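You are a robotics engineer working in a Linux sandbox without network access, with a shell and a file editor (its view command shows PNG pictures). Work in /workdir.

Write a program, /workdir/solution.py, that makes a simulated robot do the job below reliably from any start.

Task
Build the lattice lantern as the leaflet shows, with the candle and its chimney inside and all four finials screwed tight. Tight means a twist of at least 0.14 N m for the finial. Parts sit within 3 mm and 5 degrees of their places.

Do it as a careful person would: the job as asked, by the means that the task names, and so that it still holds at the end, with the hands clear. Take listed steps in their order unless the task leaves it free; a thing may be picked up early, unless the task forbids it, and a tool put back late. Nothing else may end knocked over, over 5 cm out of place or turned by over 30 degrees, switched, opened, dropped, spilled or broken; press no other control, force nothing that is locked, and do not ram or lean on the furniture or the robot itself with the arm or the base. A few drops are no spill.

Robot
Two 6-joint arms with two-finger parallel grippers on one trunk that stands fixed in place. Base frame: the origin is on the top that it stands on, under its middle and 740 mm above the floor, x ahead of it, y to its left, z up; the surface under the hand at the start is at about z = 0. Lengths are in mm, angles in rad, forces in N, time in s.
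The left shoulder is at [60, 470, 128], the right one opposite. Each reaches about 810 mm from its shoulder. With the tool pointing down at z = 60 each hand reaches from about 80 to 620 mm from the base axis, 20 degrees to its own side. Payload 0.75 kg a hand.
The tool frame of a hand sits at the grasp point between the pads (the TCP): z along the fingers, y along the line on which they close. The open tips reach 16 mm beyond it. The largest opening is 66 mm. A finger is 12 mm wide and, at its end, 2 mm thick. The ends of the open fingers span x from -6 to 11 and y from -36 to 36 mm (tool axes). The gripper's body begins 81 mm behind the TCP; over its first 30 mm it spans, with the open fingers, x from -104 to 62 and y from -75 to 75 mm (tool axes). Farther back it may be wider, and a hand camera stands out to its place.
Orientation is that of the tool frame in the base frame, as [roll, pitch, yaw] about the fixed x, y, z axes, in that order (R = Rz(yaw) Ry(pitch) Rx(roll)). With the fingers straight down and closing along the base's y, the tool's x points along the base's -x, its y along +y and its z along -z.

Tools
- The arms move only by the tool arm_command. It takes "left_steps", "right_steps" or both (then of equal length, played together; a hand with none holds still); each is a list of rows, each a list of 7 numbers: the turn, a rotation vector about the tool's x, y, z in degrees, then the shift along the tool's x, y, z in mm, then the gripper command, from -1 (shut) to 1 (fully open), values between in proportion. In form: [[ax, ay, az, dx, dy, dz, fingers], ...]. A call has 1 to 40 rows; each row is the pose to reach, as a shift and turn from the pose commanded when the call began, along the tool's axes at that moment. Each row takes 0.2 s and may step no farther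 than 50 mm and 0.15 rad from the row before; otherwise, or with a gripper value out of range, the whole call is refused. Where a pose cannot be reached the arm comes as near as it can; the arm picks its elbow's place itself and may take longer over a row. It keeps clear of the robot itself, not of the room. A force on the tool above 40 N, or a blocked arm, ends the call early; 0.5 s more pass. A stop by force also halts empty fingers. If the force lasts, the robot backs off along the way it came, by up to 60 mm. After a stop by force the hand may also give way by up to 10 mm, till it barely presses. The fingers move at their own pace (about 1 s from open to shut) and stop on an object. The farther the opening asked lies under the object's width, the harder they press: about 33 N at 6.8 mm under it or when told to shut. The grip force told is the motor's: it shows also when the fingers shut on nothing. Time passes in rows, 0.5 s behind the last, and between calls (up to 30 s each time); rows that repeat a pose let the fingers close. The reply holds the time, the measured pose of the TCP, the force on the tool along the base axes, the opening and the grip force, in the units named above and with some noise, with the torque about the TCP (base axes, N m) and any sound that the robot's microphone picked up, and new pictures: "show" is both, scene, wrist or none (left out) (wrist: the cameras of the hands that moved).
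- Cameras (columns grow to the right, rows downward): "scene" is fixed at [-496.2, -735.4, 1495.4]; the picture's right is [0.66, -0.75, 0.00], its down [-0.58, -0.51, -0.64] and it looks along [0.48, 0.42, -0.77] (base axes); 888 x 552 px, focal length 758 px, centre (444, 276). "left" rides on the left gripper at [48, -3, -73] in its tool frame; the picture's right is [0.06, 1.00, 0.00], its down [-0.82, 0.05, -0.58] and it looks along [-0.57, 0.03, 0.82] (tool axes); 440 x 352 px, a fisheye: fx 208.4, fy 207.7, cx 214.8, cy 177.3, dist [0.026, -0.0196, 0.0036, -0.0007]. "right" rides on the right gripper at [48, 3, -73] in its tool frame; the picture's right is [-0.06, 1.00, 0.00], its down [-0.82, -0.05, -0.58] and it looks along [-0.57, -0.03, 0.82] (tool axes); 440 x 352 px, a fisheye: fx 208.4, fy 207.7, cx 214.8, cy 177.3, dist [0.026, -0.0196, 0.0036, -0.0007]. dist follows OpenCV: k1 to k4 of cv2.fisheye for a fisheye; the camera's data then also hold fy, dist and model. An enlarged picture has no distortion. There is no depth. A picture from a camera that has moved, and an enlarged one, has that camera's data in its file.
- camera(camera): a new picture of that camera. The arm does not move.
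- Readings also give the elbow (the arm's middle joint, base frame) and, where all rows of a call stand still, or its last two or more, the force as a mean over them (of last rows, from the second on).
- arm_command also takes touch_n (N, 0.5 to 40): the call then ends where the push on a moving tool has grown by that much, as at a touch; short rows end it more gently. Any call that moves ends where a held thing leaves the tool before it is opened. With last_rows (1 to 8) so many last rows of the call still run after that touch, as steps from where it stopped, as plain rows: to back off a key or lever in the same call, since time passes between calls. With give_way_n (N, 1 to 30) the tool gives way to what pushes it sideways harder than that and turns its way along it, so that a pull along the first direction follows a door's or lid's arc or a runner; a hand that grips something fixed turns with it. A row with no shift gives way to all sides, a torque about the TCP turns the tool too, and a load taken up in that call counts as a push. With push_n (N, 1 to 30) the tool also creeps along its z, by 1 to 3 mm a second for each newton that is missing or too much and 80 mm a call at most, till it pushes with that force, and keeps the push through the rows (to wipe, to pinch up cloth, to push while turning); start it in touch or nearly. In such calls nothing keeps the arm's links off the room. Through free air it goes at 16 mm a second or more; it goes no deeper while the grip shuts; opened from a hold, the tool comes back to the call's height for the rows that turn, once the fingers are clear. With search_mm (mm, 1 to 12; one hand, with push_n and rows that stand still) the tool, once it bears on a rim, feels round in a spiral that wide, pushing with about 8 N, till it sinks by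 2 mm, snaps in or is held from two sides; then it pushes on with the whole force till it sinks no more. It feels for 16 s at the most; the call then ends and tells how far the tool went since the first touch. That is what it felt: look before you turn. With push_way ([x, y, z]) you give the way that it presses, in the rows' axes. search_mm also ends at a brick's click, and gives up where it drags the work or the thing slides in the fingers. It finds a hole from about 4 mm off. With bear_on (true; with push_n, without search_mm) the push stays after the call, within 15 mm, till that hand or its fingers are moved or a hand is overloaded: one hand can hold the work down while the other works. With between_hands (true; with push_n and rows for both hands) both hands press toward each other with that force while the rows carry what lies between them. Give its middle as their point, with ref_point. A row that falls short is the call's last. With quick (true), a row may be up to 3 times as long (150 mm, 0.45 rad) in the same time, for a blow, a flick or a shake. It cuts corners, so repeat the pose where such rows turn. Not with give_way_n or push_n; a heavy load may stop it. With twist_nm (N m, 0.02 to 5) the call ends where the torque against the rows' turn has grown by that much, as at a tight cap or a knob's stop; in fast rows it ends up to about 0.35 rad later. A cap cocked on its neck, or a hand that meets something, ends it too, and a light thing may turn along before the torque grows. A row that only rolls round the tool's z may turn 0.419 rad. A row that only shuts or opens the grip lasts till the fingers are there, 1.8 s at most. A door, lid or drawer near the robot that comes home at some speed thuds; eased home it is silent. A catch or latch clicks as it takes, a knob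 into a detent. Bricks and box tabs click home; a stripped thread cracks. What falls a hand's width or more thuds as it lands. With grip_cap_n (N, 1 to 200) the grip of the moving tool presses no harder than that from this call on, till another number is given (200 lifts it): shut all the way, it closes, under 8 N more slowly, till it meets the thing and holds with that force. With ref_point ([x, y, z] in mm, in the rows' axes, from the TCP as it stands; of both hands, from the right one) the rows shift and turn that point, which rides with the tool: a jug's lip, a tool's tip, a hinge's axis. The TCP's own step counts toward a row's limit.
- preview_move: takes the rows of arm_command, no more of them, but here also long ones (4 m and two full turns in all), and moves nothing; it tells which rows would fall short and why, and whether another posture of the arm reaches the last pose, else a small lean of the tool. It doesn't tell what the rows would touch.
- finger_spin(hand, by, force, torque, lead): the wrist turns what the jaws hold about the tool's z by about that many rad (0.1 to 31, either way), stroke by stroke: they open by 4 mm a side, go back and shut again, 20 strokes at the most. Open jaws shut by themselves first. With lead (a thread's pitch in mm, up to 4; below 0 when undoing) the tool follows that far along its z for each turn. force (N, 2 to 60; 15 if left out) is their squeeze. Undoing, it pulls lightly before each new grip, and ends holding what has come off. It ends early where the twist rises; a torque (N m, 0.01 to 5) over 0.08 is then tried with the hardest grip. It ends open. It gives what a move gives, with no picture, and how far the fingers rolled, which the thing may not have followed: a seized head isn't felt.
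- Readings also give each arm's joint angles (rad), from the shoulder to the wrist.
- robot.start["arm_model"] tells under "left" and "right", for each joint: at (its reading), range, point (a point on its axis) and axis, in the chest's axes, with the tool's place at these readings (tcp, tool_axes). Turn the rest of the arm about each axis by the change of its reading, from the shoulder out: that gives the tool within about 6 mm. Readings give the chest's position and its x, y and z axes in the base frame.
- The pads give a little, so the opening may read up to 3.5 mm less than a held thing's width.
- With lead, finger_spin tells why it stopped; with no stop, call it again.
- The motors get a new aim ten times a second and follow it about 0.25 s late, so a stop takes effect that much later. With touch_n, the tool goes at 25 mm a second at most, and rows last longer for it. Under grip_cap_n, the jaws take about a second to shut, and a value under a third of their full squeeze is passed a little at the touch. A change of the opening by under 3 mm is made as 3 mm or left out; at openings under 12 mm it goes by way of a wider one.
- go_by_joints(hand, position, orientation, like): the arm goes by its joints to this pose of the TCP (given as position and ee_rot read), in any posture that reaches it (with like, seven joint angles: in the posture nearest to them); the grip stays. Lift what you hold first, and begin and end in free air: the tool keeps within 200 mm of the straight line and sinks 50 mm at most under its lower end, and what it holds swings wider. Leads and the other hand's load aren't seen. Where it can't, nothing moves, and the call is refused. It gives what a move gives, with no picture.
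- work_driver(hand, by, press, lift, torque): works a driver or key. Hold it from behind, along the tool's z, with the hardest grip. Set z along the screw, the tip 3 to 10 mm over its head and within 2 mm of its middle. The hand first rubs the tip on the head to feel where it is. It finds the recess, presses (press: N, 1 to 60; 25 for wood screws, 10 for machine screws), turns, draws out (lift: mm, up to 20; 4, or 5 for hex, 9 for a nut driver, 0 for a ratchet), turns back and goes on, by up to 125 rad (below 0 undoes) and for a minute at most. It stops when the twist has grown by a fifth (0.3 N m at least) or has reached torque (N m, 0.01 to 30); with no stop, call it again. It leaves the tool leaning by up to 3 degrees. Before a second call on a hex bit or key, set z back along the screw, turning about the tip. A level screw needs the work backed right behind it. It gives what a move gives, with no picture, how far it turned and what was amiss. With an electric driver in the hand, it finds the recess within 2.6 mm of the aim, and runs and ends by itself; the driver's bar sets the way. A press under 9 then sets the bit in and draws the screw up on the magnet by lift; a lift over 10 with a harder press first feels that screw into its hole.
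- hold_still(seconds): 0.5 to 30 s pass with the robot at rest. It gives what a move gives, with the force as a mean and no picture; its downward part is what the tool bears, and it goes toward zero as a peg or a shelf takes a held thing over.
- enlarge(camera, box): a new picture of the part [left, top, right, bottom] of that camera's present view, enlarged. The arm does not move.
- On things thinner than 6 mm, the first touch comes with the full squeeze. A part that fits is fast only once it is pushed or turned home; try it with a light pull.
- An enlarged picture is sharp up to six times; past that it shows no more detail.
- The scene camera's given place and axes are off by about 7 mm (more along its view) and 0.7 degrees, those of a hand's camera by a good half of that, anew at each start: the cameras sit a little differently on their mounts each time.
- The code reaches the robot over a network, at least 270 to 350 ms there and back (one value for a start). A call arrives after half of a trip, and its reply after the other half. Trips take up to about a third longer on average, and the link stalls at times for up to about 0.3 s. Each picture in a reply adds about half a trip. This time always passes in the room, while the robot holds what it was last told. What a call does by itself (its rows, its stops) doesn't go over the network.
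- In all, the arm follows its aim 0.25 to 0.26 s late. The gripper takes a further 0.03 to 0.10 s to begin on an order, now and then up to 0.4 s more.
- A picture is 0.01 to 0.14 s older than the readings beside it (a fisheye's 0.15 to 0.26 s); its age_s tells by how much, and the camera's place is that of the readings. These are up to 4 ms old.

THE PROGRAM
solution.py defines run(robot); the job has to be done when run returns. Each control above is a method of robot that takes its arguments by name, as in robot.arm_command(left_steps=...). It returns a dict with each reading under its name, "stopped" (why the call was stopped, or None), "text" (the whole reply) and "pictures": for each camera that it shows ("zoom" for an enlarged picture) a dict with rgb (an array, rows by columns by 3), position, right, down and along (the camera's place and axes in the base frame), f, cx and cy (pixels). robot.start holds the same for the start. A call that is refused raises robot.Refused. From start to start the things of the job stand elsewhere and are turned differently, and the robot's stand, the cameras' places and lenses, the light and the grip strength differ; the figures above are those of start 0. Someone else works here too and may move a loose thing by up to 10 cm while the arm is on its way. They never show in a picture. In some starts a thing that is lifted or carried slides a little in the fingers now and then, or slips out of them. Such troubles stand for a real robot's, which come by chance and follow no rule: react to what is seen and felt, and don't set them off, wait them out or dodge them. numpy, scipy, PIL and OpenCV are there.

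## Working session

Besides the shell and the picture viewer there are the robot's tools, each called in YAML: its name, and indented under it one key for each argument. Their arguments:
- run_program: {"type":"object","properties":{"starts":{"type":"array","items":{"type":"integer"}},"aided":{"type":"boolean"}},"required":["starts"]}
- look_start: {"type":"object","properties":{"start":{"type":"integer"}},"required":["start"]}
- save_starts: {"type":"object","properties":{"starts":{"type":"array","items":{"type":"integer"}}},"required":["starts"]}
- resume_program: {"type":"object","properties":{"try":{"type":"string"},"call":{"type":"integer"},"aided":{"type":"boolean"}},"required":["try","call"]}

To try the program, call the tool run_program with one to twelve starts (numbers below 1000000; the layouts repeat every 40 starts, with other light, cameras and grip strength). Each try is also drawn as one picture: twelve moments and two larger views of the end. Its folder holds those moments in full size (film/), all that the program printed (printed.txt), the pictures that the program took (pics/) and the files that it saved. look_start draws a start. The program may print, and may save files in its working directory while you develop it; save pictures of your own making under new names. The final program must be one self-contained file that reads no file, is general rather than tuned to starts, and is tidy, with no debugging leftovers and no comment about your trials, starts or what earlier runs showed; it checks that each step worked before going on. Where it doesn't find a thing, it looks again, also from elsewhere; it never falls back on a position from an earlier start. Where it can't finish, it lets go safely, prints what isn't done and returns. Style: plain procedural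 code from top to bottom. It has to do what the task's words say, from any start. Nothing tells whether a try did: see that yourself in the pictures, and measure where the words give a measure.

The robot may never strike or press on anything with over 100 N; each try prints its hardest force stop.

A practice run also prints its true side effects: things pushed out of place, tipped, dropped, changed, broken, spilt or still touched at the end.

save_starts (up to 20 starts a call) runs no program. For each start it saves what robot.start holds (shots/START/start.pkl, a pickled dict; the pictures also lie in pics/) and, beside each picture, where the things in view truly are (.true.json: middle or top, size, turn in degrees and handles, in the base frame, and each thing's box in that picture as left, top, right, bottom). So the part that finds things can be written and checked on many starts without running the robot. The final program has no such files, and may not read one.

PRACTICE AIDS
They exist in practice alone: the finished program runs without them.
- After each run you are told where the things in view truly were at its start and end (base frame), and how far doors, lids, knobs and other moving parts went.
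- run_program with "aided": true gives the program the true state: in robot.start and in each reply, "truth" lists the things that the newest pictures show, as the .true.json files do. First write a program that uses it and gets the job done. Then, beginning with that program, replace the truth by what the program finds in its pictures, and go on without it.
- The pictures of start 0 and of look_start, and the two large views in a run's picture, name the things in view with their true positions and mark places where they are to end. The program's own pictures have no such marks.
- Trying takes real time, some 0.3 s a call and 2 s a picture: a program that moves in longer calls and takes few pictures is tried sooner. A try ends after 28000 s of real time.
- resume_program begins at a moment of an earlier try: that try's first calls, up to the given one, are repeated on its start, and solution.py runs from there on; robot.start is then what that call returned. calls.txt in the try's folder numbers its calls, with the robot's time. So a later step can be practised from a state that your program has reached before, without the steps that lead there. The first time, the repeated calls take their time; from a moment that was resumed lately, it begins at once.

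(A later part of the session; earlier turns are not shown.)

```bash
cd /workdir && cat src/a_math.py src/b_shapes.py
```

```text
import cv2
import numpy as np
from scipy.optimize import least_squares
from scipy.spatial import ConvexHull
from scipy.spatial.transform import Rotation

UP = np.array([0.0, 0.0, 1.0])
HANDS = ("left", "right")
SIDE = {"left": 1, "right": -1}
OTHER = {"left": "right", "right": "left"}
CORNERS = ((1, 1), (-1, 1), (-1, -1), (1, -1))


# ---------------------------------------------------------------- poses (4 x 4 matrices, mm and rad)

def unit(v):
    v = np.asarray(v, float)
    return v / (np.linalg.norm(v, axis=-1, keepdims=True) + 1e-12)


def length(v):
    return np.linalg.norm(v, axis=-1)


def pose(place=(0, 0, 0), axes=None):
    T = np.eye(4)
    T[:3, 3] = place
    if axes is not None:
        T[:3, :3] = axes
    return T


def shift(x=0.0, y=0.0, z=0.0):
    return pose((x, y, z))


def turn(x=0.0, y=0.0, z=0.0):
    return pose(axes=cv2.Rodrigues(np.array([x, y, z], float))[0])


def inverse(T):
    return pose(-T[:3, 3] @ T[:3, :3], T[:3, :3].T)


def apply(T, points):
    return np.asarray(points, float) @ T[:3, :3].T + T[:3, 3]


def nudged(T, step):
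    """T shifted by step[:3] and turned about its own origin by step[3:], both along the base axes."""
    return pose(T[:3, 3] + step[:3], turn(*step[3:])[:3, :3] @ T[:3, :3])


def difference(A, B):
    """The step that nudges B to A."""
    return np.r_[A[:3, 3] - B[:3, 3], Rotation.from_matrix(A[:3, :3] @ B[:3, :3].T).as_rotvec()]


def yaw_of(T):
    return np.arctan2(T[1, 0] - T[0, 1], T[0, 0] + T[1, 1])


def lean_of(T):
    return np.arccos(np.clip(T[2, 2], -1, 1))


# ---------------------------------------------------------------- shapes of the parts and of the robot

def block(x0, x1, y0, y1, z0, z1):
    return [(x, y, z) for x in (x0, x1) for y in (y0, y1) for z in (z0, z1)]


def drum(radius, z0, z1, x=0.0, y=0.0, sides=12):
    angles = np.arange(sides) * 2 * np.pi / sides
    return [(x + radius * np.cos(a), y + radius * np.sin(a), z) for a in angles for z in (z0, z1)]


def square(half, z, x=0.0, y=0.0):
    return [(x + a * half, y + b * half, z) for a, b in CORNERS]


def outline(points):
    return list(zip(points, points[1:] + points[:1]))


def lathe(profile, x=0.0, y=0.0):
    """The cones of a turned shape, from its (radius, height) pairs."""
    return [(x, y, *a, *b) for a, b in zip(profile, profile[1:])]


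def along(a, b, spacing):
    count = max(1, round(length(np.subtract(b, a)) / spacing))
    return np.asarray(a) + np.outer((np.arange(count) + 0.5) / count, np.subtract(b, a))


def solid(corners):
    """A convex solid: its planes, points along its edges and a sphere round it."""
    corners = np.array(corners, float)
    hull = ConvexHull(corners)
    points = [corners]
    for face, triangle in enumerate(hull.simplices):
        for k, neighbour in enumerate(hull.neighbors[face]):
            if face < neighbour and hull.equations[face, :3] @ hull.equations[neighbour, :3] < 0.999:
                a, b = corners[np.delete(triangle, k)]
                points.append(along(a, b, max(6, length(b - a) / 25)))
    middle = (corners.min(0) + corners.max(0)) / 2
    return {"planes": np.unique(hull.equations.round(5), axis=0), "points": np.insert(np.vstack(points), 3, 1, 1),
            "middle": np.r_[middle, 1], "radius": length(corners - middle).max(), "corners": corners}


def shape(solids, lines=(), rings=(), cones=(), spacing=3.0):
    """Solids for hiding and clearance; straight edges, circles (x, y, z, radius) and cones to look for."""
    points, ways = [np.zeros((0, 3))], [np.zeros((0, 3))]
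    for a, b in lines:
        points.append(along(a, b, spacing))
        ways.append(np.tile(unit(np.subtract(b, a)), (len(points[-1]), 1)))
    for x, y, z, radius in rings:
        angles = np.linspace(0, 2 * np.pi, max(12, round(2 * np.pi * radius / spacing)), endpoint=False)
        points.append(np.c_[x + radius * np.cos(angles), y + radius * np.sin(angles), z + 0 * angles])
        ways.append(np.c_[-np.sin(angles), np.cos(angles), 0 * angles])
    return {"solids": [solid(s) for s in solids], "corners": np.vstack(solids), "points": np.vstack(points),
            "ways": np.vstack(ways), "cones": cones, "spacing": spacing}
RODS = [(52.0 * a, 52.0 * b) for a, b in CORNERS]
ROD_TIP = 158.0
FINGER = [(-3.5, 8.5, 0, 1.5, 16), (-8.3, 12, 0.7, 8, 0), (-19, 20, 4.5, 22, -30), (-30, 30, 7, 26, -55),
          (-21, 21, 7, 26, -68)]
FINIAL_TOP = [(4.5, 12.5), (8.5, 19), (5.8, 26), (0.5, 30)]
SHAPES = {
    "base": shape([block(-75, 75, -75, 75, 0, 18)] + [drum(2.6, 14, ROD_TIP, x, y, 6) for x, y in RODS],
                  outline(square(74.7, 18)) + [e for x, y in RODS for e in outline(square(11.4, 18, x, y))],
                  [(0, 0, 22, 30.35), (0, 0, 22, 34.7)] + [(x, y, ROD_TIP, 1.6) for x, y in RODS],
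                  [c for x, y in RODS for c in lathe([(2.35, 20), (2.35, ROD_TIP - 2)], x, y)]),
    "cup": shape([drum(30, 0, 10, sides=16)], [],
                 [(0, 0, 18, 29.5), (0, 0, 18, 26.75), (0, 0, 12, 19), (0, 0, 12, 16.5), (0, 0, 0, 29.7)],
                 lathe([(29.7, 0), (29.7, 18)]), 2),
    "candle": shape([drum(16, 0, 60)], [], [(0, 0, 0, 15.8), (0, 0, 60, 15.8)], lathe([(15.9, 0), (15.9, 60)]), 2),
    "chimney": shape([drum(26, 0, 105, sides=16)], [], [(0, 0, 105, 26), (0, 0, 105, 24), (0, 0, 0, 26)],
                     lathe([(26, 0), (26, 105)]), 2),
    "post": shape([block(a * 3.4, a * 11, b * 3.4, b * 11, 0, 125) for a, b in CORNERS] + [block(-6, 6, -6, 6, 0, 125)],
                  [e for a, b in CORNERS for z in (0, 125) for e in outline(square(3.65, z, a * 7.1, b * 7.1))]
                  + outline(square(2.95, 125))
                  + [((a * x, b * y, 0), (a * x, b * y, 125)) for a, b in CORNERS
                     for x, y in ((10.75, 10.75), (10.75, 3.45), (3.45, 10.75))], spacing=2.5),
    "panel": shape([block(-45.3, 45.3, -2.5, 2.5, 0, 118)],
                   [e for y in (-2.5, 2.5) for w, z in ((45, 0), (37, 8))
                    for e in outline([(-w, y, z), (w, y, z), (w, y, 118 - z), (-w, y, 118 - z)])]),
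    "frame": shape([block(-67, 67, a * 37, a * 67, 0, 12) for a in (-1, 1)]
                   + [block(a * 37, a * 67, -67, 67, 0, 12) for a in (-1, 1)],
                   [e for half in (66.6, 37) for z in (0, 12) for e in outline(square(half, z))],
                   [(x, y, 12, 3.45) for x, y in RODS]),
    "hood": shape([square(40, 6) + square(40, 8) + square(13, 29), drum(11, 29, 48), drum(12.5, 48, 51),
                   block(-35.5, 35.5, -35.5, 35.5, 0, 6)],
                  [e for half, z in ((40, 7.8), (35.3, 0), (13, 28.8)) for e in outline(square(half, z))]
                  + list(zip(square(40, 7.8), square(13, 28.8))),
                  [(0, 0, 50.5, 12.5), (0, 0, 48, 12.5), (0, 0, 29, 11)], lathe([(11, 29), (11, 48)]), 2),
    "finial": shape([drum(11, 0, 10), [p for r, z in FINIAL_TOP for p in drum(r, z, z, sides=8)]], [],
                    [(0, 0, 0, 10.8), (0, 0, 9.8, 10.8), (0, 0, 0, 2.5)],
                    lathe([(10.8, 0), (10.8, 9.8)]) + lathe(FINIAL_TOP), 1),
    "board": shape([block(-148, 148, -375, 375, 0, 12)], outline([(147 * a, 374 * b, 12) for a, b in CORNERS]), spacing=8),
    "room": shape([block(-200, 900, -900, 900, -30, 0), drum(54, 0, 50), drum(24, 50, 700),
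                   block(570, 800, -320, 320, 0, 330)] + [drum(108, 0, 30, 60, y, 8) for y in (-470, 470)]
                  + [drum(70, 30, 160, 60, y, 8) for y in (-470, 470)]),
    "unknown": shape([block(100, 570, -550, 420, 0, 185)]),
    "upper arm": shape([block(-25, 25, -45, 45, 60, 250), block(-25, 85, -45, 45, 250, 325)]),
    "forearm": shape([block(0, 200, -40, 40, -40, 40), block(200, 320, -35, 35, -25, 25)]),
    "hand": shape([block(-20, 20, -75, 75, -96, -68), block(-36, 36, -22, 22, -130, -80), block(36, 62, -12, 12, -90, -69),
                   block(-22, 22, -28, 28, -215, -130), block(-106, -36, -22, 22, -135, -95)]),
    "finger+": shape([[p for x0, x1, y0, y1, z in FINGER for p in block(x0, x1, y0, y1, z, z)]]),
    "finger-": shape([[p for x0, x1, y0, y1, z in FINGER for p in block(x0, x1, -y0, -y1, z, z)]]),
    "finger tips": shape([drum(1, -100, -99)],
                         [((x0, a * y0, z0), (x1, a * y1, z1)) for a in (-1, 1) for x0, y0, z0, x1, y1, z1 in
                          ((-1, 32.9, 16, 7.5, 32.9, 16), (-1.4, 33, 15, -5.5, 33.7, 0), (8.5, 35.9, 15, 12, 41, 0))],
                         spacing=1),
}
```

```bash
cd /workdir && cat src/c_vision.py
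```

```text
# ---------------------------------------------------------------- pictures and the fitting of shapes to them

def camera_pose(picture):
    axes = np.array([picture["right"], picture["down"], picture["along"]], float).T
    return pose(picture["position"], Rotation.from_matrix(axes).as_matrix())


def make_view(picture, T):
    """A picture without distortion, ready for the search for edges; T is where its camera is believed to be."""
    rgb = cv2.GaussianBlur(np.asarray(picture["rgb"], np.float32), (0, 0), 0.7)
    return {"T": T, "f": picture["f"], "centre": np.array([picture["cx"], picture["cy"]]) - 0.5, "rgb": rgb,
            "dx": cv2.Sobel(rgb, -1, 1, 0, scale=0.125), "dy": cv2.Sobel(rgb, -1, 0, 1, scale=0.125), "robot": []}


def project(view, points):
    local = apply(inverse(view["T"]), points)
    return view["centre"] + view["f"] * local[..., :2] / np.maximum(local[..., 2:], 1.0)


def rays(view, pixels):
    flat = (np.asarray(pixels, float) - view["centre"]) / view["f"]
    return unit(np.concatenate([flat, np.ones_like(flat[..., :1])], -1) @ view["T"][:3, :3].T)


def inside(view, pixels, margin=3):
    return np.all((pixels > margin) & (pixels < np.array(view["rgb"].shape[1::-1]) - 1 - margin), -1)


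def sample(image, pixels):
    pixels = pixels.astype(np.float32)
    return cv2.remap(image, pixels[..., 0], pixels[..., 1], cv2.INTER_LINEAR, borderMode=cv2.BORDER_CONSTANT)


def contour(thing, eye):
    """Points on the edges and on the outline of a thing as seen from eye, with the direction of the edge at each."""
    form = SHAPES[thing["kind"]]
    ex, ey, ez = apply(inverse(thing["T"]), eye)
    points, ways = [form["points"]], [form["ways"]]
    for x, y, r0, z0, r1, z1 in form["cones"]:
        cosine = (r0 + (r1 - r0) / (z1 - z0) * (ez - z0)) / (np.hypot(ex - x, ey - y) + 1e-6)
        for sign in (-1, 1) if abs(cosine) < 0.95 else ():
            angle = np.arctan2(ey - y, ex - x) + sign * np.arccos(cosine)
            a, b = [np.array([x + r * np.cos(angle), y + r * np.sin(angle), z]) for r, z in ((r0, z0), (r1, z1))]
            points.append(along(a, b, form["spacing"]))
            ways.append(np.tile(unit(b - a), (len(points[-1]), 1)))
    return apply(thing["T"], np.vstack(points)), np.vstack(ways) @ thing["T"][:3, :3].T


def hidden(eye, points, things):
    """Which of the points the things hide from eye. The glass chimney hides nothing."""
    covered = np.zeros(len(points), bool)
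    for thing in [thing for thing in things if thing["kind"] != "chimney"]:
        back = inverse(thing["T"])
        start = apply(back, eye)
        sight = apply(back, points) - start
        ways = unit(sight)
        for body in SHAPES[thing["kind"]]["solids"]:
            to_middle = body["middle"][:3] - start
            near = np.flatnonzero(~covered & (to_middle @ to_middle - (ways @ to_middle) ** 2 < body["radius"] ** 2))
            if len(near):
                outside = body["planes"] @ np.r_[start, 1] + thing.get("shrink", 0.5)
                slope = sight[near] @ body["planes"][:, :3].T
                crossing = -outside / np.where(np.abs(slope) < 1e-9, 1e-9, slope)
                enter = np.where(slope < 0, crossing, 0.03).max(1)
                leave = np.where(slope >= 0, crossing, 1).min(1)
                covered[near] = np.maximum(enter, 0.03) < np.minimum(leave, 1)
    return covered


def find_edges(view, thing, things, reach):
    """Look across the thing's visible contour, reach mm either way, for the strongest edges that run along it."""
    eye = view["T"][:3, 3]
    points, ways = contour(thing, eye)
    pixels = project(view, points)
    local = apply(inverse(view["T"]), points)
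    keep = inside(view, pixels) & (local[:, 2] > 15) & (np.abs(np.sum(unit(points - eye) * ways, 1)) < 0.99)
    keep[keep] = ~hidden(eye, points[keep], things + view["robot"])
    if keep.sum() < 4:
        return None
    points, ways, pixels, local = points[keep], ways[keep], pixels[keep], local[keep]
    stride = project(view, points + 0.1 * ways) - pixels
    tangent = unit(stride)
    normal = tangent[:, ::-1] * (1, -1)
    slope = np.c_[normal, -np.sum(normal * local[:, :2], 1) / local[:, 2]] * view["f"] / local[:, 2:]
    scale = length(slope)
    span = int(np.clip(reach * np.percentile(scale, 80), 4, 70))
    strip = pixels[:, None] + np.arange(-span, span + 1)[:, None] * normal[:, None]
    dx, dy = [sum(sample(view[d], strip + k * tangent[:, None]) for k in (-2, 0, 2)) / 3 for d in ("dx", "dy")]
    across = length(dx * normal[:, None, :1] + dy * normal[:, None, 1:])
    clean = np.maximum(across - 1.5 * length(dx * tangent[:, None, :1] + dy * tangent[:, None, 1:]) - 0.7, 0)
    strength = clean / (clean + 2.5 + 0.04 * sample(view["rgb"], strip).mean(2))
    before, here, after = across[:, :-2], across[:, 1:-1], across[:, 2:]
    strength = strength[:, 1:-1] * ((here > before) & (here >= after))
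    offset = np.arange(1 - span, span) + np.clip((after - before) / (2 * np.abs(2 * here - before - after) + 1e-6), -1, 1)
    best = np.argsort(-strength, 1)[:, :6]
    return {"view": view, "thing": thing, "points": points, "slope": slope @ view["T"][:3, :3].T, "scale": scale,
            "offset": np.take_along_axis(offset, best, 1), "strength": np.take_along_axis(strength, best, 1),
            "weight": np.minimum(1, length(stride) * 10 * SHAPES[thing["kind"]]["spacing"] / 4)}


def freedom(members, spread, about=None, axes=None):
    """Things or views that may move as one: by about spread (three shifts, three turns), round the point about."""
    basis = np.kron(np.eye(2), np.eye(3) if axes is None else axes) * np.array(spread, float)
    basis = basis[:, np.flatnonzero(spread)]
    return {"members": members, "basis": basis, "moved": np.zeros(basis.shape[1]),
            "about": np.array(members[0]["T"][:3, 3] if about is None else about, float)}


def edge_slopes(edges, free):
    """How far, in pixels, each contour point goes across its edge for each of the free motions."""
    sign = sum((member is edges["thing"]) - (member is edges["view"]) for member in free["members"])
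    return sign * np.c_[edges["slope"], np.cross(edges["points"] - free["about"], edges["slope"])] @ free["basis"]


def match(steps, slopes, offset, strength, blur):
    """For each trial step and contour point: how well an edge matches it, and where that edge is."""
    score = strength * np.exp(-0.5 * ((offset - (steps @ slopes.T)[..., None]) / blur[:, None]) ** 2)
    return score.max(2), offset[np.arange(len(offset)), score.argmax(2)]


def fit(views, targets, things, frees, reaches=(6, 2.5, 1.5)):
    """Move what is free till the targets' contours lie on edges in the views. Gives the share that does, 0 to 1."""
    things = things + [t for t in targets if not any(t is other for other in things)]
    random = np.random.default_rng(0)
    for stage, reach in enumerate(reaches):
        found = [e for e in (find_edges(v, t, things, reach) for v in views for t in targets) if e]
        if not found:
            return 0.0
        offset, strength, weight, scale = [np.concatenate([e[key] for e in found])
                                           for key in ("offset", "strength", "weight", "scale")]
        slopes = np.vstack([np.hstack([edge_slopes(e, free) for free in frees]) for e in found])
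        moved = np.concatenate([free["moved"] for free in frees])
        sharp = np.hypot(0.7, 0.25 * scale)
        steps = np.zeros((1, len(moved)))
        if stage == 0 and reach > 3:
            few = slice(None, None, 1 + len(weight) // 300)
            trials = random.normal(size=(1200, len(moved))) * random.uniform(0.4, 1.3, (1200, 1))
            blur = np.hypot(sharp, 0.1 * reach * scale)[few]
            scores = match(trials, slopes[few], offset[few], strength[few], blur)[0] @ weight[few]
            steps = np.vstack([steps, trials[np.argsort(-scores)[:24]]])
        for blur in np.array([0.2, 0.15, 0.1, 0.07, 0.04, 0.02, 0, 0]) * reach:
            score, goal = match(steps, slopes, offset, strength, np.hypot(sharp, blur * scale))
            pull = slopes.T * (score * weight / (2 * np.hypot(sharp, blur * scale)) ** 2)[:, None]
            stiffness = pull @ slopes + np.eye(len(moved))
            steps = np.linalg.solve(stiffness, pull @ goal[..., None] - moved[:, None])[..., 0]
        score = match(steps, slopes, offset, strength, 1.3 * sharp)[0] * weight
        best = np.argmax(score.sum(1) / weight.sum() - 0.002 * length(steps + moved) ** 2)
        doubt, first = np.linalg.inv(stiffness[best]), 0
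        for free in frees:
            own = slice(first, first + len(free["moved"]))
            step = free["basis"] @ steps[best, own]
            motion = nudged(pose(free["about"]), step) @ pose(-free["about"])
            for member in free["members"]:
                for part in [member] + member.get("own", []):
                    part["T"] = motion @ part["T"]
            free.update(moved=free["moved"] + steps[best, own], about=free["about"] + step[:3],
                        doubt=np.sqrt(np.diag(free["basis"] @ doubt[own, own] @ free["basis"].T)))
            first = own.stop
    for item in views + targets:
        mine = np.concatenate([[item is e["view"] or item is e["thing"]] * len(e["weight"]) for e in found])
        item["seen"] = weight[mine].sum()
        item["support"] = score[best, mine].sum() / (item["seen"] + 3)
    return score[best].sum() / (weight.sum() + 3)
```

```bash
cd /workdir && cat src/d_arm.py
```

```text
# ---------------------------------------------------------------- what the program knows, and the arms' geometry

CELL = {}
ARMS = {}
THINGS = []
SHOULDERS = {hand: shift(60, 470 * SIDE[hand], 128) for hand in HANDS}
LIMITS = np.array([[-2.6, -1.5, 0.6, -2.8, 0.25, -2.95], [2.6, 1.1, 2.85, 2.8, 2.15, 2.95]])
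LEVERS = np.array([550, 550, 450, 250, 250, 120])


class Setback(Exception):
    """A step did not work out as planned."""


def links(joints):
    """The poses of the upper arm, the forearm and the tool, as seen from the shoulder."""
    upper = turn(z=joints[0]) @ turn(y=joints[1])
    fore = upper @ shift(59.55, 0, 300) @ turn(y=joints[2] - np.pi / 2) @ turn(x=joints[3])
    return upper, fore, fore @ shift(300) @ turn(y=joints[4] + np.pi / 2) @ turn(z=joints[5]) @ shift(z=199.8)


def joints_for(T):
    """The joint angles that bring the tool to T, as seen from the shoulder."""
    x, y, z = T[:3, 3] - 199.8 * T[:3, 2]
    bend = np.arccos(np.clip((x * x + y * y + z * z - 305.85 ** 2 - 300 ** 2) / (2 * 305.85 * 300), -1, 1))
    rise = np.arctan2(np.hypot(x, y), z) - np.arctan2(300 * np.sin(bend), 305.85 + 300 * np.cos(bend))
    wrist = turn(y=np.pi / 2 - rise - bend) @ turn(z=-np.arctan2(y, x)) @ T
    return np.array([np.arctan2(y, x), rise - 0.19595, bend + 0.19595, np.arctan2(wrist[1, 2], -wrist[2, 2]),
                     np.arccos(np.clip(wrist[0, 2], -1, 1)), np.arctan2(wrist[0, 1], -wrist[0, 0])])


def tool_pose(hand, joints=None):
    arm = ARMS[hand]
    return arm["stand"] @ links((arm["joints"] if joints is None else joints) + arm["zero"])[2]


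def reach(hand, T, slack=0.0):
    """The joint readings at which the tool truly is at T, or None where it cannot get there."""
    joints = joints_for(inverse(ARMS[hand]["stand"]) @ T) - ARMS[hand]["zero"]
    slack = slack * np.array([1, 1, 3, 2, 0.5, 1.3])
    return joints if np.all((joints > LIMITS[0] - slack) & (joints < LIMITS[1] + slack)) else None


def hand_parts(T, width):
    return [{"kind": "hand", "T": T}, {"kind": "finger+", "T": T @ shift(y=width / 2)},
            {"kind": "finger-", "T": T @ shift(y=-width / 2)}]


def arm_parts(hand, joints=None, width=None):
    arm = ARMS[hand]
    upper, fore, tool = [arm["stand"] @ T for T in links((arm["joints"] if joints is None else joints) + arm["zero"])]
    return [{"kind": "upper arm", "T": upper}, {"kind": "forearm", "T": fore}] + hand_parts(tool, width or arm["width"])


def moving_parts(hand, joints=None):
    """The forearm, the hand and what it holds."""
    arm, parts = ARMS[hand], arm_parts(hand, joints)[1:]
    return parts + ([{"kind": arm["held"]["kind"], "T": parts[1]["T"] @ arm["grasp"]}] if arm["held"] else [])


def all_but(*left_out):
    return [thing for thing in THINGS if not any(thing is other for other in left_out)]


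# ---------------------------------------------------------------- clearance and routes

def bodies(things):
    """The solids of the things where they stand, gathered for gap()."""
    found = [(body, thing["T"], inverse(thing["T"])) for thing in things for body in SHAPES[thing["kind"]]["solids"]]
    planes = [body["planes"] @ back for body, _, back in found]
    return {"planes": planes, "all planes": np.vstack(planes), "firsts": np.cumsum([0] + [len(p) for p in planes[:-1]]),
            "points": [body["points"] @ T.T for body, T, _ in found],
            "middles": np.array([T @ body["middle"] for body, T, _ in found]),
            "radii": np.array([body["radius"] for body, _, _ in found])}


def gap(things, obstacles, enough=30.0):
    """The clearance between things and obstacles, up to enough; below zero where they overlap."""
    for thing in things:
        for body in SHAPES[thing["kind"]]["solids"]:
            middle = thing["T"] @ body["middle"]
            apart = np.maximum(np.maximum.reduceat(obstacles["all planes"] @ middle, obstacles["firsts"]),
                               length(obstacles["middles"] - middle) - obstacles["radii"])
            near = np.flatnonzero(apart - body["radius"] < enough)
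            if len(near):
                points, planes = thing["T"] @ body["points"].T, body["planes"] @ inverse(thing["T"])
            for k in near:
                enough = min(enough, (obstacles["planes"][k] @ points).max(0).min(),
                             (planes @ obstacles["points"][k].T).max(0).min())
    return enough


def between(start, goal, stride):
    return np.linspace(start, goal, 2 + int(length((goal - start) * LEVERS) / stride))[1:]


def route(hand, goal):
    """Postures that lead the arm, and what it holds, round everything else to the posture goal."""
    ends = [ARMS[hand]["joints"], goal]
    obstacles = bodies(all_but(ARMS[hand]["held"]) + arm_parts(OTHER[hand]))
    room = [gap(moving_parts(hand, end), obstacles) - 3 for end in ends]

    def clear(a, b):
        for joints in between(a, b, 20)[::-1]:
            needed = min([20] + [r + 0.12 * length((joints - end) * LEVERS) for r, end in zip(room, ends)])
            if gap(moving_parts(hand, joints), obstacles, needed) < needed:
                return False
        return True

    random = np.random.default_rng(CELL["calls"])
    trees = [[[end]] for end in ends]
    for attempt in range(900):
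        spread = min(1.0, 0.1 + attempt / 100) * random.uniform(0.2, 1)
        via = ends[0] + np.clip(random.uniform(-0.4, 1.4), 0, 1) * (goal - ends[0])
        via = np.clip(via + spread * random.normal([0, -0.5, -0.1, 0, 0, 0], [0.3, 0.3, 0.3, 0.4, 0.4, 0.6]), *LIMITS)
        via, joined = via if attempt else goal, []
        for tree in trees:
            branch = min(tree, key=lambda path: length((path[-1] - via) * LEVERS))
            if clear(branch[-1], via):
                tree.append(branch + [via])
                joined.append(tree[-1])
        if len(joined) == 2:
            rest, path = joined[0][1:] + joined[1][-2::-1], [ends[0]]
            while rest:
                k = next(k for k in reversed(range(len(rest))) if k == 0 or clear(path[-1], rest[k]))
                path, rest = path + [rest[k]], rest[k + 1:]
            return path[1:]
    raise Setback(f"no free way for the {hand} arm")


# ---------------------------------------------------------------- moving the arms

LEADS = np.array([[-0.002, -0.034, -0.015, -0.002, -0.008, -0.002], [0.002, -0.004, 0.0, 0.002, -0.002, 0.002]])


def take_readings(reply):
    CELL["calls"] += 1
    for hand, arm in ARMS.items():
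        arm["read"] = pose(reply[f"{hand}_position"], Rotation.from_euler("xyz", reply[f"{hand}_ee_rot"]).as_matrix())
        arm.update(joints=joints_for(inverse(SHOULDERS[hand]) @ arm["read"]), width=reply[f"{hand}_width"])
        if arm["held"]:
            arm["held"]["T"] = tool_pose(hand) @ arm["grasp"]
    return reply


def fix_command(hand):
    """Give the arm an absolute pose, since rows count from the commanded pose and that is not reported."""
    arm = ARMS[hand]
    arm["command"] = shift(z=6) @ arm["read"]
    try:
        take_readings(CELL["robot"].go_by_joints(
            hand=hand, position=arm["command"][:3, 3].tolist(),
            orientation=Rotation.from_matrix(arm["command"][:3, :3]).as_euler("xyz").tolist()))
        arm["adrift"] = False
    except CELL["robot"].Refused:
        arm["command"] = arm["read"]


def lead_of(hand):
    """How far the joints' commands lie ahead of their readings."""
    return joints_for(inverse(SHOULDERS[hand]) @ ARMS[hand]["command"]) - ARMS[hand]["joints"]


def commands_for(hand, path):
    """The poses to command for a path of postures: each leads by as much as the joints' friction holds back."""
    lead, last, poses = lead_of(hand), ARMS[hand]["joints"], []
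    for joints in path:
        step, last = joints - last, joints
        missing = np.where(step > 0, LEADS[1], LEADS[0]) - lead
        most = np.abs(step) * np.where(missing * step > 0, [0.3, 2, 1, 0.3, 0.3, 0.3], 0.1)
        lead = lead + np.clip(missing, -most, most)
        poses.append(SHOULDERS[hand] @ links(joints + lead)[2])
    return poses


def send(poses, **options):
    """Command each hand's poses row by row; a stop on the way is a setback unless the options asked for one."""
    for first in range(0, len(next(iter(poses.values()))), 40):
        rows = {}
        for hand, mine in poses.items():
            steps = [difference(inverse(ARMS[hand]["command"]) @ T, np.eye(4)) for T in mine[first:first + 40]]
            fingers = ARMS[hand]["opening"] / 33 - 1
            rows[f"{hand}_steps"] = [np.r_[np.degrees(step[3:]), step[:3], fingers].tolist() for step in steps]
        reply = take_readings(CELL["robot"].arm_command(**rows, **options))
        short = any("out of reach" in key for key in reply)
        for hand, mine in poses.items():
            ARMS[hand]["command"] = mine[first:first + 40][-1]
            if reply["stopped"] or short:
                ARMS[hand].update(command=ARMS[hand]["read"], adrift=True)
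        if reply["stopped"] or short:
            raise Setback(reply["stopped"] or "the arm fell short")


def follow(hand, path, stride=45):
    rows = [joints for a, b in zip([ARMS[hand]["joints"]] + path, path) for joints in
            np.linspace(a, b, 2 + int(max(length((b - a) * LEVERS) / stride, np.abs(b - a).max() / 0.12)))[1:]]
    poses = [ARMS[hand]["command"]]
    for T in commands_for(hand, rows):
        step = difference(T, poses[-1])
        count = 1 + int(max(length(step[:3]) / 49, length(step[3:]) / 0.148))
        poses += [nudged(poses[-1], step * k / count) for k in range(1, count + 1)]
    send({hand: poses[1:]})


def travel(hand, goal):
    """Go to a posture by a free way, and slow down at the end."""
    if ARMS[hand]["adrift"]:
        fix_command(hand)
    path = [ARMS[hand]["joints"]] + route(hand, goal)
    follow(hand, path[1:-1] + list(between(path[-2], goal, 10)[-3:]) + [goal])


def move_straight(hand, T, stride=15):
    start = tool_pose(hand)
    step = difference(T, start)
    count = 1 + int(length(step[:3]) / stride + length(step[3:]) / 0.1)
    path = [reach(hand, nudged(start, step * k / count), 0.1) for k in range(1, count + 1)]
    if any(joints is None for joints in path):
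        raise Setback(f"the {hand} hand cannot go straight there")
    follow(hand, path, 70)


def set_fingers(hand, opening, force=200):
    ARMS[hand]["opening"] = float(np.clip(opening, 0, 66))
    send({hand: [ARMS[hand]["command"]] * 3}, grip_cap_n=force)


def servo(hand, T, point, gain=0.7):
    """One small step of the tool towards T that cares most for where point (tool frame) lies sideways."""
    joints, offset = ARMS[hand]["joints"], pose(point)
    here = tool_pose(hand) @ offset
    care = np.array([1, 1, 0.5, 50, 50, 50])
    slopes = np.array([difference(tool_pose(hand, joints + 1e-3 * e) @ offset, here) * 1e3 * care for e in np.eye(6)]).T
    error = difference(T @ offset, here) * care
    step = np.linalg.solve(slopes.T @ slopes + 25 * np.eye(6), slopes.T @ error)
    if -0.012 < step[1] < 0:  # the shoulder does not rise by so little: the other joints make up for it
        step = np.linalg.solve(slopes.T @ slopes + np.diag([25, 1e9, 25, 25, 25, 25]), slopes.T @ error)
    follow(hand, [joints + gain * step])
```

```bash
cd /workdir && cat src/e_look.py
```

```text
# ---------------------------------------------------------------- taking pictures

def camera_place(camera, joints=None):
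    return CELL["scene"] if camera == "scene" else tool_pose(camera, joints) @ ARMS[camera]["mount"]


def lens_pixels(camera, T, points):
    """Where the points lie in a camera's whole picture, and which of them are in it."""
    lens, local = CELL["lenses"][camera], apply(inverse(T), points)
    angle = np.arctan2(length(local[:, :2]), local[:, 2])
    if camera == "scene":
        radius = np.tan(angle)
    else:
        radius = angle * np.polyval([*lens["dist"][::-1], 1], angle ** 2)
    pixels = (lens["cx"], lens["cy"]) + lens["f"] * radius[:, None] * unit(local[:, :2])
    return pixels, (angle < 0.95) & np.all((pixels > 0) & (pixels < lens["rgb"].shape[1::-1]), 1)


def robot_parts():
    return [dict(part, shrink=-1.0) for hand in HANDS for part in arm_parts(hand)]


def snap(camera, points):
    """An enlarged picture round the points, as a list with one view, or with none where the camera misses them."""
    T, size = camera_place(camera), np.array(CELL["lenses"][camera]["rgb"].shape[1::-1])
    pixels, within = lens_pixels(camera, T, points)
    if not within.any():
        return []
    low, high = np.clip(pixels.min(0), 0, size), np.clip(pixels.max(0), 0, size)
    half = np.maximum((high - low) / 2, size[1] / 12)
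    middle = np.clip((low + high) / 2, half, size - half)
    reply = CELL["robot"].enlarge(camera=camera, box=np.r_[middle - half, middle + half].round(1).tolist())
    CELL["calls"] += 1
    return [dict(make_view(reply["pictures"]["zoom"], T), robot=robot_parts(), camera=camera,
                 believed=T, focus=np.mean(points, 0), range=length(np.mean(points, 0) - T[:3, 3]))]


def ball(centre, radius):
    return np.asarray(centre) + radius * unit(np.mgrid[-1:2, -1:2, -1:2].reshape(3, -1).T)


def middle_of(thing):
    corners = SHAPES[thing["kind"]]["corners"]
    return apply(thing["T"], (corners.min(0) + corners.max(0)) / 2)


def around(thing, margin):
    """Points that enclose a thing with a margin."""
    corners = apply(thing["T"], SHAPES[thing["kind"]]["corners"])
    return np.vstack([corners + margin * unit(corners - middle_of(thing)), middle_of(thing)])


def viewpoints(hand, target, distances, elevations, count=400):
    """Random postures from which the hand's camera sees target past its fingertips."""
    random = np.random.default_rng(CELL["calls"])
    for _ in range(count):
        T = (pose(target) @ turn(z=random.uniform(-np.pi, np.pi)) @ turn(y=np.pi / 2 + random.uniform(*elevations))
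             @ turn(z=random.uniform(-np.pi, np.pi)) @ shift(z=-random.uniform(*distances)) @ turn(y=0.15)
             @ pose(-ARMS[hand]["mount"][:3, 3]))
        joints = reach(hand, T, -0.05)
        if joints is not None and abs(joints[3]) < 1.7:
            yield joints


# ---------------------------------------------------------------- calibration of arms and cameras on the lantern's base

ERRORS = np.r_[[7] * 3, [0.01] * 3, 0, 0.01, 0.01, 0.035, 0.035, 0.035, [4] * 3, [0.006] * 3]


def sighting(view, thing):
    """The camera's pose from a fitted thing, with a weight that tells how sure each part of that pose is."""
    edges = find_edges(view, thing, [thing], 1.5)
    slopes = edge_slopes(edges, freedom([view], [1] * 6, axes=thing["T"][:3, :3]))
    score = match(np.zeros((1, 6)), slopes, edges["offset"], edges["strength"], np.hypot(0.7, 0.25 * edges["scale"]))[0]
    doubt = np.linalg.inv(slopes.T * score * edges["weight"] @ slopes + 1e-3 * np.eye(6))
    doubt = 2 * doubt + np.diag([0.2] * 3 + [0.0007] * 3) ** 2
    return {"T": inverse(thing["T"]) @ view["T"], "weight": np.linalg.cholesky(np.linalg.inv(doubt)).T,
            "hand": view["camera"], "joints": ARMS[view["camera"]]["joints"], "of": thing["kind"]}


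def adjust(sightings):
    """Find the base's place and each arm's stand, joint zeros and camera mount from the sightings that agree."""
    base = CELL["base"]
    guess = base["T"]

    def misfit(x):
        base["T"] = nudged(guess, np.array([40 * x[0], 40 * x[1], 0, 0, 0, 0.1 * x[2]]))
        for (hand, arm), errors in zip(ARMS.items(), x[3:].reshape(2, -1) * ERRORS):
            arm.update(stand=nudged(SHOULDERS[hand], errors[:6]), zero=errors[6:12],
                       mount=nudged(arm["given mount"], errors[12:]))
        expected = [inverse(base["T"]) @ camera_place(s["hand"], s["joints"]) if s["of"] == "base"
                    else ARMS[s["hand"]]["mount"] for s in sightings]
        return np.concatenate([x] + [s["weight"] @ difference(s["T"], T) for s, T in zip(sightings, expected)])

    while sightings:
        best = least_squares(misfit, np.zeros(3 + 2 * len(ERRORS)), x_scale=100, ftol=1e-3).x
        misfits = length(misfit(best)[len(best):].reshape(-1, 6))
        if misfits.max() < 9:
            break
        sightings = [s for s, miss in zip(sightings, misfits) if miss < misfits.max()]
    return sightings


def calibrate():
    """Look at the base and at the fingertips from several postures, since the readings are millimetres off."""
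    base, sightings = CELL["base"], []
    for hand in HANDS:
        obstacles = bodies(THINGS + arm_parts(OTHER[hand]))
        choices = [joints for joints in viewpoints(hand, middle_of(base), (280, 380), (0.8, 1.5), 1500)
                   if gap(moving_parts(hand, joints), obstacles) >= 30]
        chosen = [min(choices, key=lambda joints: length(joints[3:] - (0, 1.3, 0)))]
        for _ in range(6):
            chosen.append(max(choices, key=lambda joints: length((chosen - joints) * (2, 1, 1, 1, 1.5, 0.8)).min()))
        for joints in sorted(chosen, key=lambda joints: joints[5]):
            travel(hand, joints)
            rough = sum(s["hand"] == hand and s["of"] == "base" for s in sightings) < 2
            for view in snap(hand, around(base, 40 if rough else 12)):
                if rough:
                    fit([view], [base], [], [freedom([view], [12, 12, 8, 0.035, 0.035, 0.035])], (45, 12, 4))
                if fit([view], [base], [], [freedom([view], [4, 4, 4, 0.025, 0.025, 0.025], middle_of(base))],
                       (12, 4, 2, 1.5)) > 0.35:
                    sightings.append(sighting(view, base))
            tips = {"kind": "finger tips", "T": tool_pose(hand)}
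            for view in snap(hand, apply(tips["T"], block(-10, 20, -48, 48, 0, 20))) if rough else []:
                view["robot"] = []
                if fit([view], [tips], [], [freedom([view], [4, 4, 4, 0.005, 0.005, 0.005])], (12, 3, 1.5)) > 0.45:
                    sightings.append(sighting(view, tips))
            agreed = adjust(sightings)
        if sum(s["hand"] == hand for s in agreed) < 5:
            raise Setback(f"the {hand} camera did not make out the base")
        park(hand)
    for view in snap("scene", around(base, 45)):
        fit([view], [base], [], [freedom([view], [15, 15, 15, 0.012, 0.012, 0.012], middle_of(base))], (45, 10, 3))
        fit([view], [base], [], [freedom([view], [8, 8, 8, 0.01, 0.01, 0.01], middle_of(base))], (20, 6, 2, 1.5))
        CELL["scene"] = view["T"]


def park(hand):
    travel(hand, np.array([-0.1 * SIDE[hand], -0.6, 1.65, 0, 1.5, np.clip(ARMS[hand]["joints"][5], -1.6, 1.6)]))
```

```bash
cd /workdir && cat src/f_search.py
```

```text
# ---------------------------------------------------------------- finding things

WORK_AREA = np.array([[50.0, -550.0], [570.0, 420.0]])
RESTS = {  # the ways a thing can rest: its lean in degrees, the turn after which it looks the same, steps in that turn
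    "base": [(0, 90, 24)], "frame": [(0, 90, 24)], "hood": [(0, 90, 15)], "cup": [(0, 360, 1)],
    "candle": [(0, 360, 1), (90, 180, 18)], "chimney": [(0, 360, 1), (90, 180, 24)],
    "post": [(0, 90, 6), (90, 180, 36)], "panel": [(0, 180, 30), (90, 180, 36)],
    "finial": [(0, 360, 1), (102, 360, 20), (140, 360, 12)]}


def ground(points):
    """The height of the table, or of the board where that lies under the points."""
    if "board" not in CELL:
        return np.full(len(points), 12.0)
    local = (points[:, :2] - CELL["board"]["T"][:2, 3]) @ CELL["board"]["T"][:2, :2]
    return 12.0 * np.all(np.abs(local) < SHAPES["board"]["corners"].max(0)[:2], 1)


def edge_maps(view, known):
    """For eight directions, how much each pixel speaks for an edge; zero on known things and in a wide border."""
    size = 1 + 2 * max(1, round(1.3 * view["f"] / view["range"]))
    if "maps" not in view:
        maps, floor = [], 2.5 + 0.04 * view["rgb"].mean(2)
        for angle in np.arange(8) * np.pi / 8:
            cos, sin = float(np.cos(angle)), float(np.sin(angle))
            clean = length(view["dx"] * sin - view["dy"] * cos) - 1.5 * length(view["dx"] * cos + view["dy"] * sin)
            clean = np.maximum(clean - 0.7, 0)
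            maps.append(cv2.blur(cv2.dilate(clean / (clean + floor), np.ones((size, size))), (3, 3)))
        view["maps"] = (100 * (maps - 0.6 * cv2.blur(np.mean(maps, 0), (3 * size, 3 * size))) - 15).astype(np.int8)
    free = np.ones(view["rgb"].shape[:2], np.uint8)
    for thing in known + view["robot"]:
        for body in SHAPES[thing["kind"]]["solids"]:
            points = apply(thing["T"], body["points"][:, :3])
            points = points[apply(inverse(view["T"]), points)[:, 2] > 20]
            if len(points) > 2 and points[:, 2].max() > 14:
                hull = cv2.convexHull(project(view, points).round().astype(np.int32))
                cv2.polylines(cv2.fillConvexPoly(free, hull, 0), [hull], True, 0, size + 2)
    return np.pad(view["maps"] * (free > 0), ((0, 0), (300, 300), (300, 300)))


def evidence(view, maps, thing, places):
    """How much the view speaks for the thing, as it is turned, with its middle at each of the nearby places."""
    eye, total = view["T"][:3, 3], np.zeros(len(places))
    pixels = project(view, places)
    within = inside(view, pixels, -30)
    if within.any():
        points, ways = contour(thing, eye)
        few = np.arange(0, len(points), 1 + len(points) // 130)
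        few = few[~hidden(eye, points[few], [thing])]
        offsets = project(view, points[few])
        strides = project(view, points[few] + ways[few]) - offsets
        bins = np.round(np.arctan2(strides[:, 1], strides[:, 0]) * 8 / np.pi).astype(int) % 8
        offsets = np.clip(offsets - project(view, middle_of(thing)), -265, 265).round().astype(int)
        row = np.array([1, maps.shape[2]])
        index = ((pixels[within].round().astype(int) + 300) @ row)[:, None] + (offsets @ row + bins * maps[0].size)
        total[within] = maps.take(index).sum(1) / (100 * len(few) + 1)
    return total


def resting_turns(kind):
    return [turn(z=np.radians((k - steps // 2) * period / steps)) @ turn(x=np.radians(lean))
            for lean, period, steps in RESTS[kind] for k in range(steps)]


def search(kind, views, known, centres, turns, pitch):
    """Poses of a thing that rests near one of the centres in one of the turns, the likeliest first."""
    maps, found = [edge_maps(view, known) for view in views], []
    grid = np.mgrid[-12 * pitch:12.5 * pitch:pitch, -12 * pitch:12.5 * pitch:pitch, 0:13:6].reshape(3, -1).T
    span = np.ptp(SHAPES[kind]["corners"], axis=0).max() / 2
    for places in [grid + (x, y, 0.0) for x, y in centres]:
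        levels = [ground(places + corner) for corner in square(span, 0)]
        places = places[(places[:, 2] >= np.min(levels, 0)) & (places[:, 2] <= np.max(levels, 0))]
        for R in turns:
            centred = pose(-middle_of({"kind": kind, "T": R})) @ R
            middles = places - UP * apply(centred, SHAPES[kind]["corners"])[:, 2].min()
            thing = {"kind": kind, "T": pose(middles.mean(0)) @ centred}
            scores = sum(evidence(view, edges, thing, middles) for view, edges in zip(views, maps))
            for _ in range(2):
                best = scores.argmax()
                found.append({"kind": kind, "T": pose(middles[best]) @ centred, "score": scores[best]})
                scores[length(middles - middles[best]) < 18] = -9
    return sorted(found, key=lambda guess: -guess["score"])


def distinct(guesses, count, apart):
    """The first few guesses whose bottoms or middles lie apart from those of all earlier ones."""
    chosen = []
    for guess in guesses:
        if len(chosen) < count and all(length(middle_of(guess) - middle_of(other)) > apart for other in chosen):
            chosen.append(guess)
    return chosen


def patches(area):
    xs, ys = [(low + high) / 2 + 100 * (np.arange(n) - (n - 1) / 2) for low, high in np.transpose(area)
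              for n in [np.ceil((high - low) / 100)]]
    return [(x, y) for x in xs for y in ys]


def pin_down(guess, views, known):
    """The best fitting pose close to a guess, also among poses that lean over the board's edge."""
    kind, centre, random = guess["kind"], middle_of(guess), np.random.default_rng(0)
    views = [view for view in views if inside(view, project(view, centre), -20)]
    turns = resting_turns(kind) + [pose(axes=guess["T"][:3, :3])]
    if np.ptp(ground(around(guess, 8))) > 0:
        most = 0.9 if kind == "finial" else 0.4
        turns += [turn(*np.eye(3)[k % 2] * random.uniform(-most, most)) @ turns[random.integers(len(turns))]
                  for k in range(6 * len(turns) + 20)]
    guesses = search(kind, views, known, [centre[:2]], turns, 1.2)[:5]
    for thing in guesses:
        free = freedom([thing], [1.5, 1.5, 1.5, 0.04, 0.04, 0.08], middle_of(thing))
        thing["support"] = fit(views, [thing], known, [free] + unsure(views), (3, 2, 1.5))
        for view in views:
            view["T"] = view["believed"]
    return max(guesses, key=lambda thing: thing["support"])


def unsure(views):
    """Leave the views the small error that calibration does not take away."""
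    return [freedom([view], [0.4] * 3 + [0.0015] * 3, view["focus"]) for view in views]


def identify(kind, count, views, area=WORK_AREA):
    """Up to count things of that kind that the views show and that are not known yet."""
    found = []
    for guess in distinct(search(kind, views, THINGS, patches(area), resting_turns(kind), 4), count + 3, 18):
        found.append(dict(pin_down(guess, views, THINGS), first=guess["score"]))
    return found


def find_board(views):
    boards = [{"kind": "board", "T": shift(*CELL["base"]["T"][:2, 3] + (x, y))} for x in (-20, -80, 40) for y in (0, -60, 60)]
    for board in boards:
        board["support"] = fit(views, [board], THINGS, [freedom([board], [15, 15, 0, 0, 0, 0.015])], (35, 8, 3))
        if board["support"] > 0.35:
            break
    CELL["board"] = max(boards, key=lambda board: board.get("support", 0))
    THINGS.append(CELL["board"])


def look_down(hand, target):
    choices = viewpoints(hand, target, (380, 420), (1.0, 1.5), 1500)
    travel(hand, min(choices, key=lambda joints: abs(joints[5]) + abs(joints[3]) + 3 * tool_pose(hand, joints)[2, 2]))


def find_base():
    for hand in HANDS:
        look_down(hand, (340, 0, 0))
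        for view in snap(hand, block(200, 500, -160, 160, 0, 100)):
            guesses = distinct(search("base", [view], [], patches([[200, -200], [500, 200]]), resting_turns("base"), 4), 3, 12)
            for base in guesses:
                base["support"] = fit([view], [base], [], [freedom([base], [4, 4, 10, 0.04, 0.04, 0.04])], (22, 8, 3, 2))
            base = max(guesses, key=lambda guess: guess["support"])
            if base["support"] > 0.45:
                CELL["base"] = {"kind": "base", "T": shift(*base["T"][:2, 3], 12) @ turn(z=yaw_of(base["T"]))}
                return
        park(hand)
    raise Setback("the lantern's base is not to be seen")


def survey_views():
    """Pictures of the whole work area, from the fixed camera and from both hands."""
    (x0, y0), (x1, y1) = WORK_AREA
    ys = np.linspace(y0, y1, 5)
    strips = [[block(a, b, c - 15, d + 15, 0, 60) for a, b in ((x0, (x0 + x1) / 2 + 15), ((x0 + x1) / 2 - 15, x1))]
              for c, d in zip(ys, ys[1:])]
    views = [view for strip in strips for tile in strip for view in snap("scene", tile)]
    for hand, mine in (("left", strips[:1:-1]), ("right", strips[:2])):
        for strip in mine:
            look_down(hand, np.mean(strip, (0, 1)))
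            views += [view for tile in strip for view in snap(hand, tile)]
        park(hand)
    return views


def begin(robot):
    CELL.update(robot=robot, calls=-1, lenses=robot.start["pictures"], scene=camera_pose(robot.start["pictures"]["scene"]))
    for hand in HANDS:
        ARMS[hand] = {"stand": SHOULDERS[hand], "zero": np.zeros(6), "held": None, "opening": 66.0, "adrift": True}
    take_readings(robot.start)
    for hand, arm in ARMS.items():
        arm["mount"] = arm["given mount"] = inverse(arm["read"]) @ camera_pose(robot.start["pictures"][hand])
    THINGS[:] = [{"kind": "room", "T": np.eye(4)}, {"kind": "unknown", "T": np.eye(4)}]
    for hand in sorted(HANDS, key=lambda hand: -ARMS[hand]["read"][2, 3]):
        park(hand)
```

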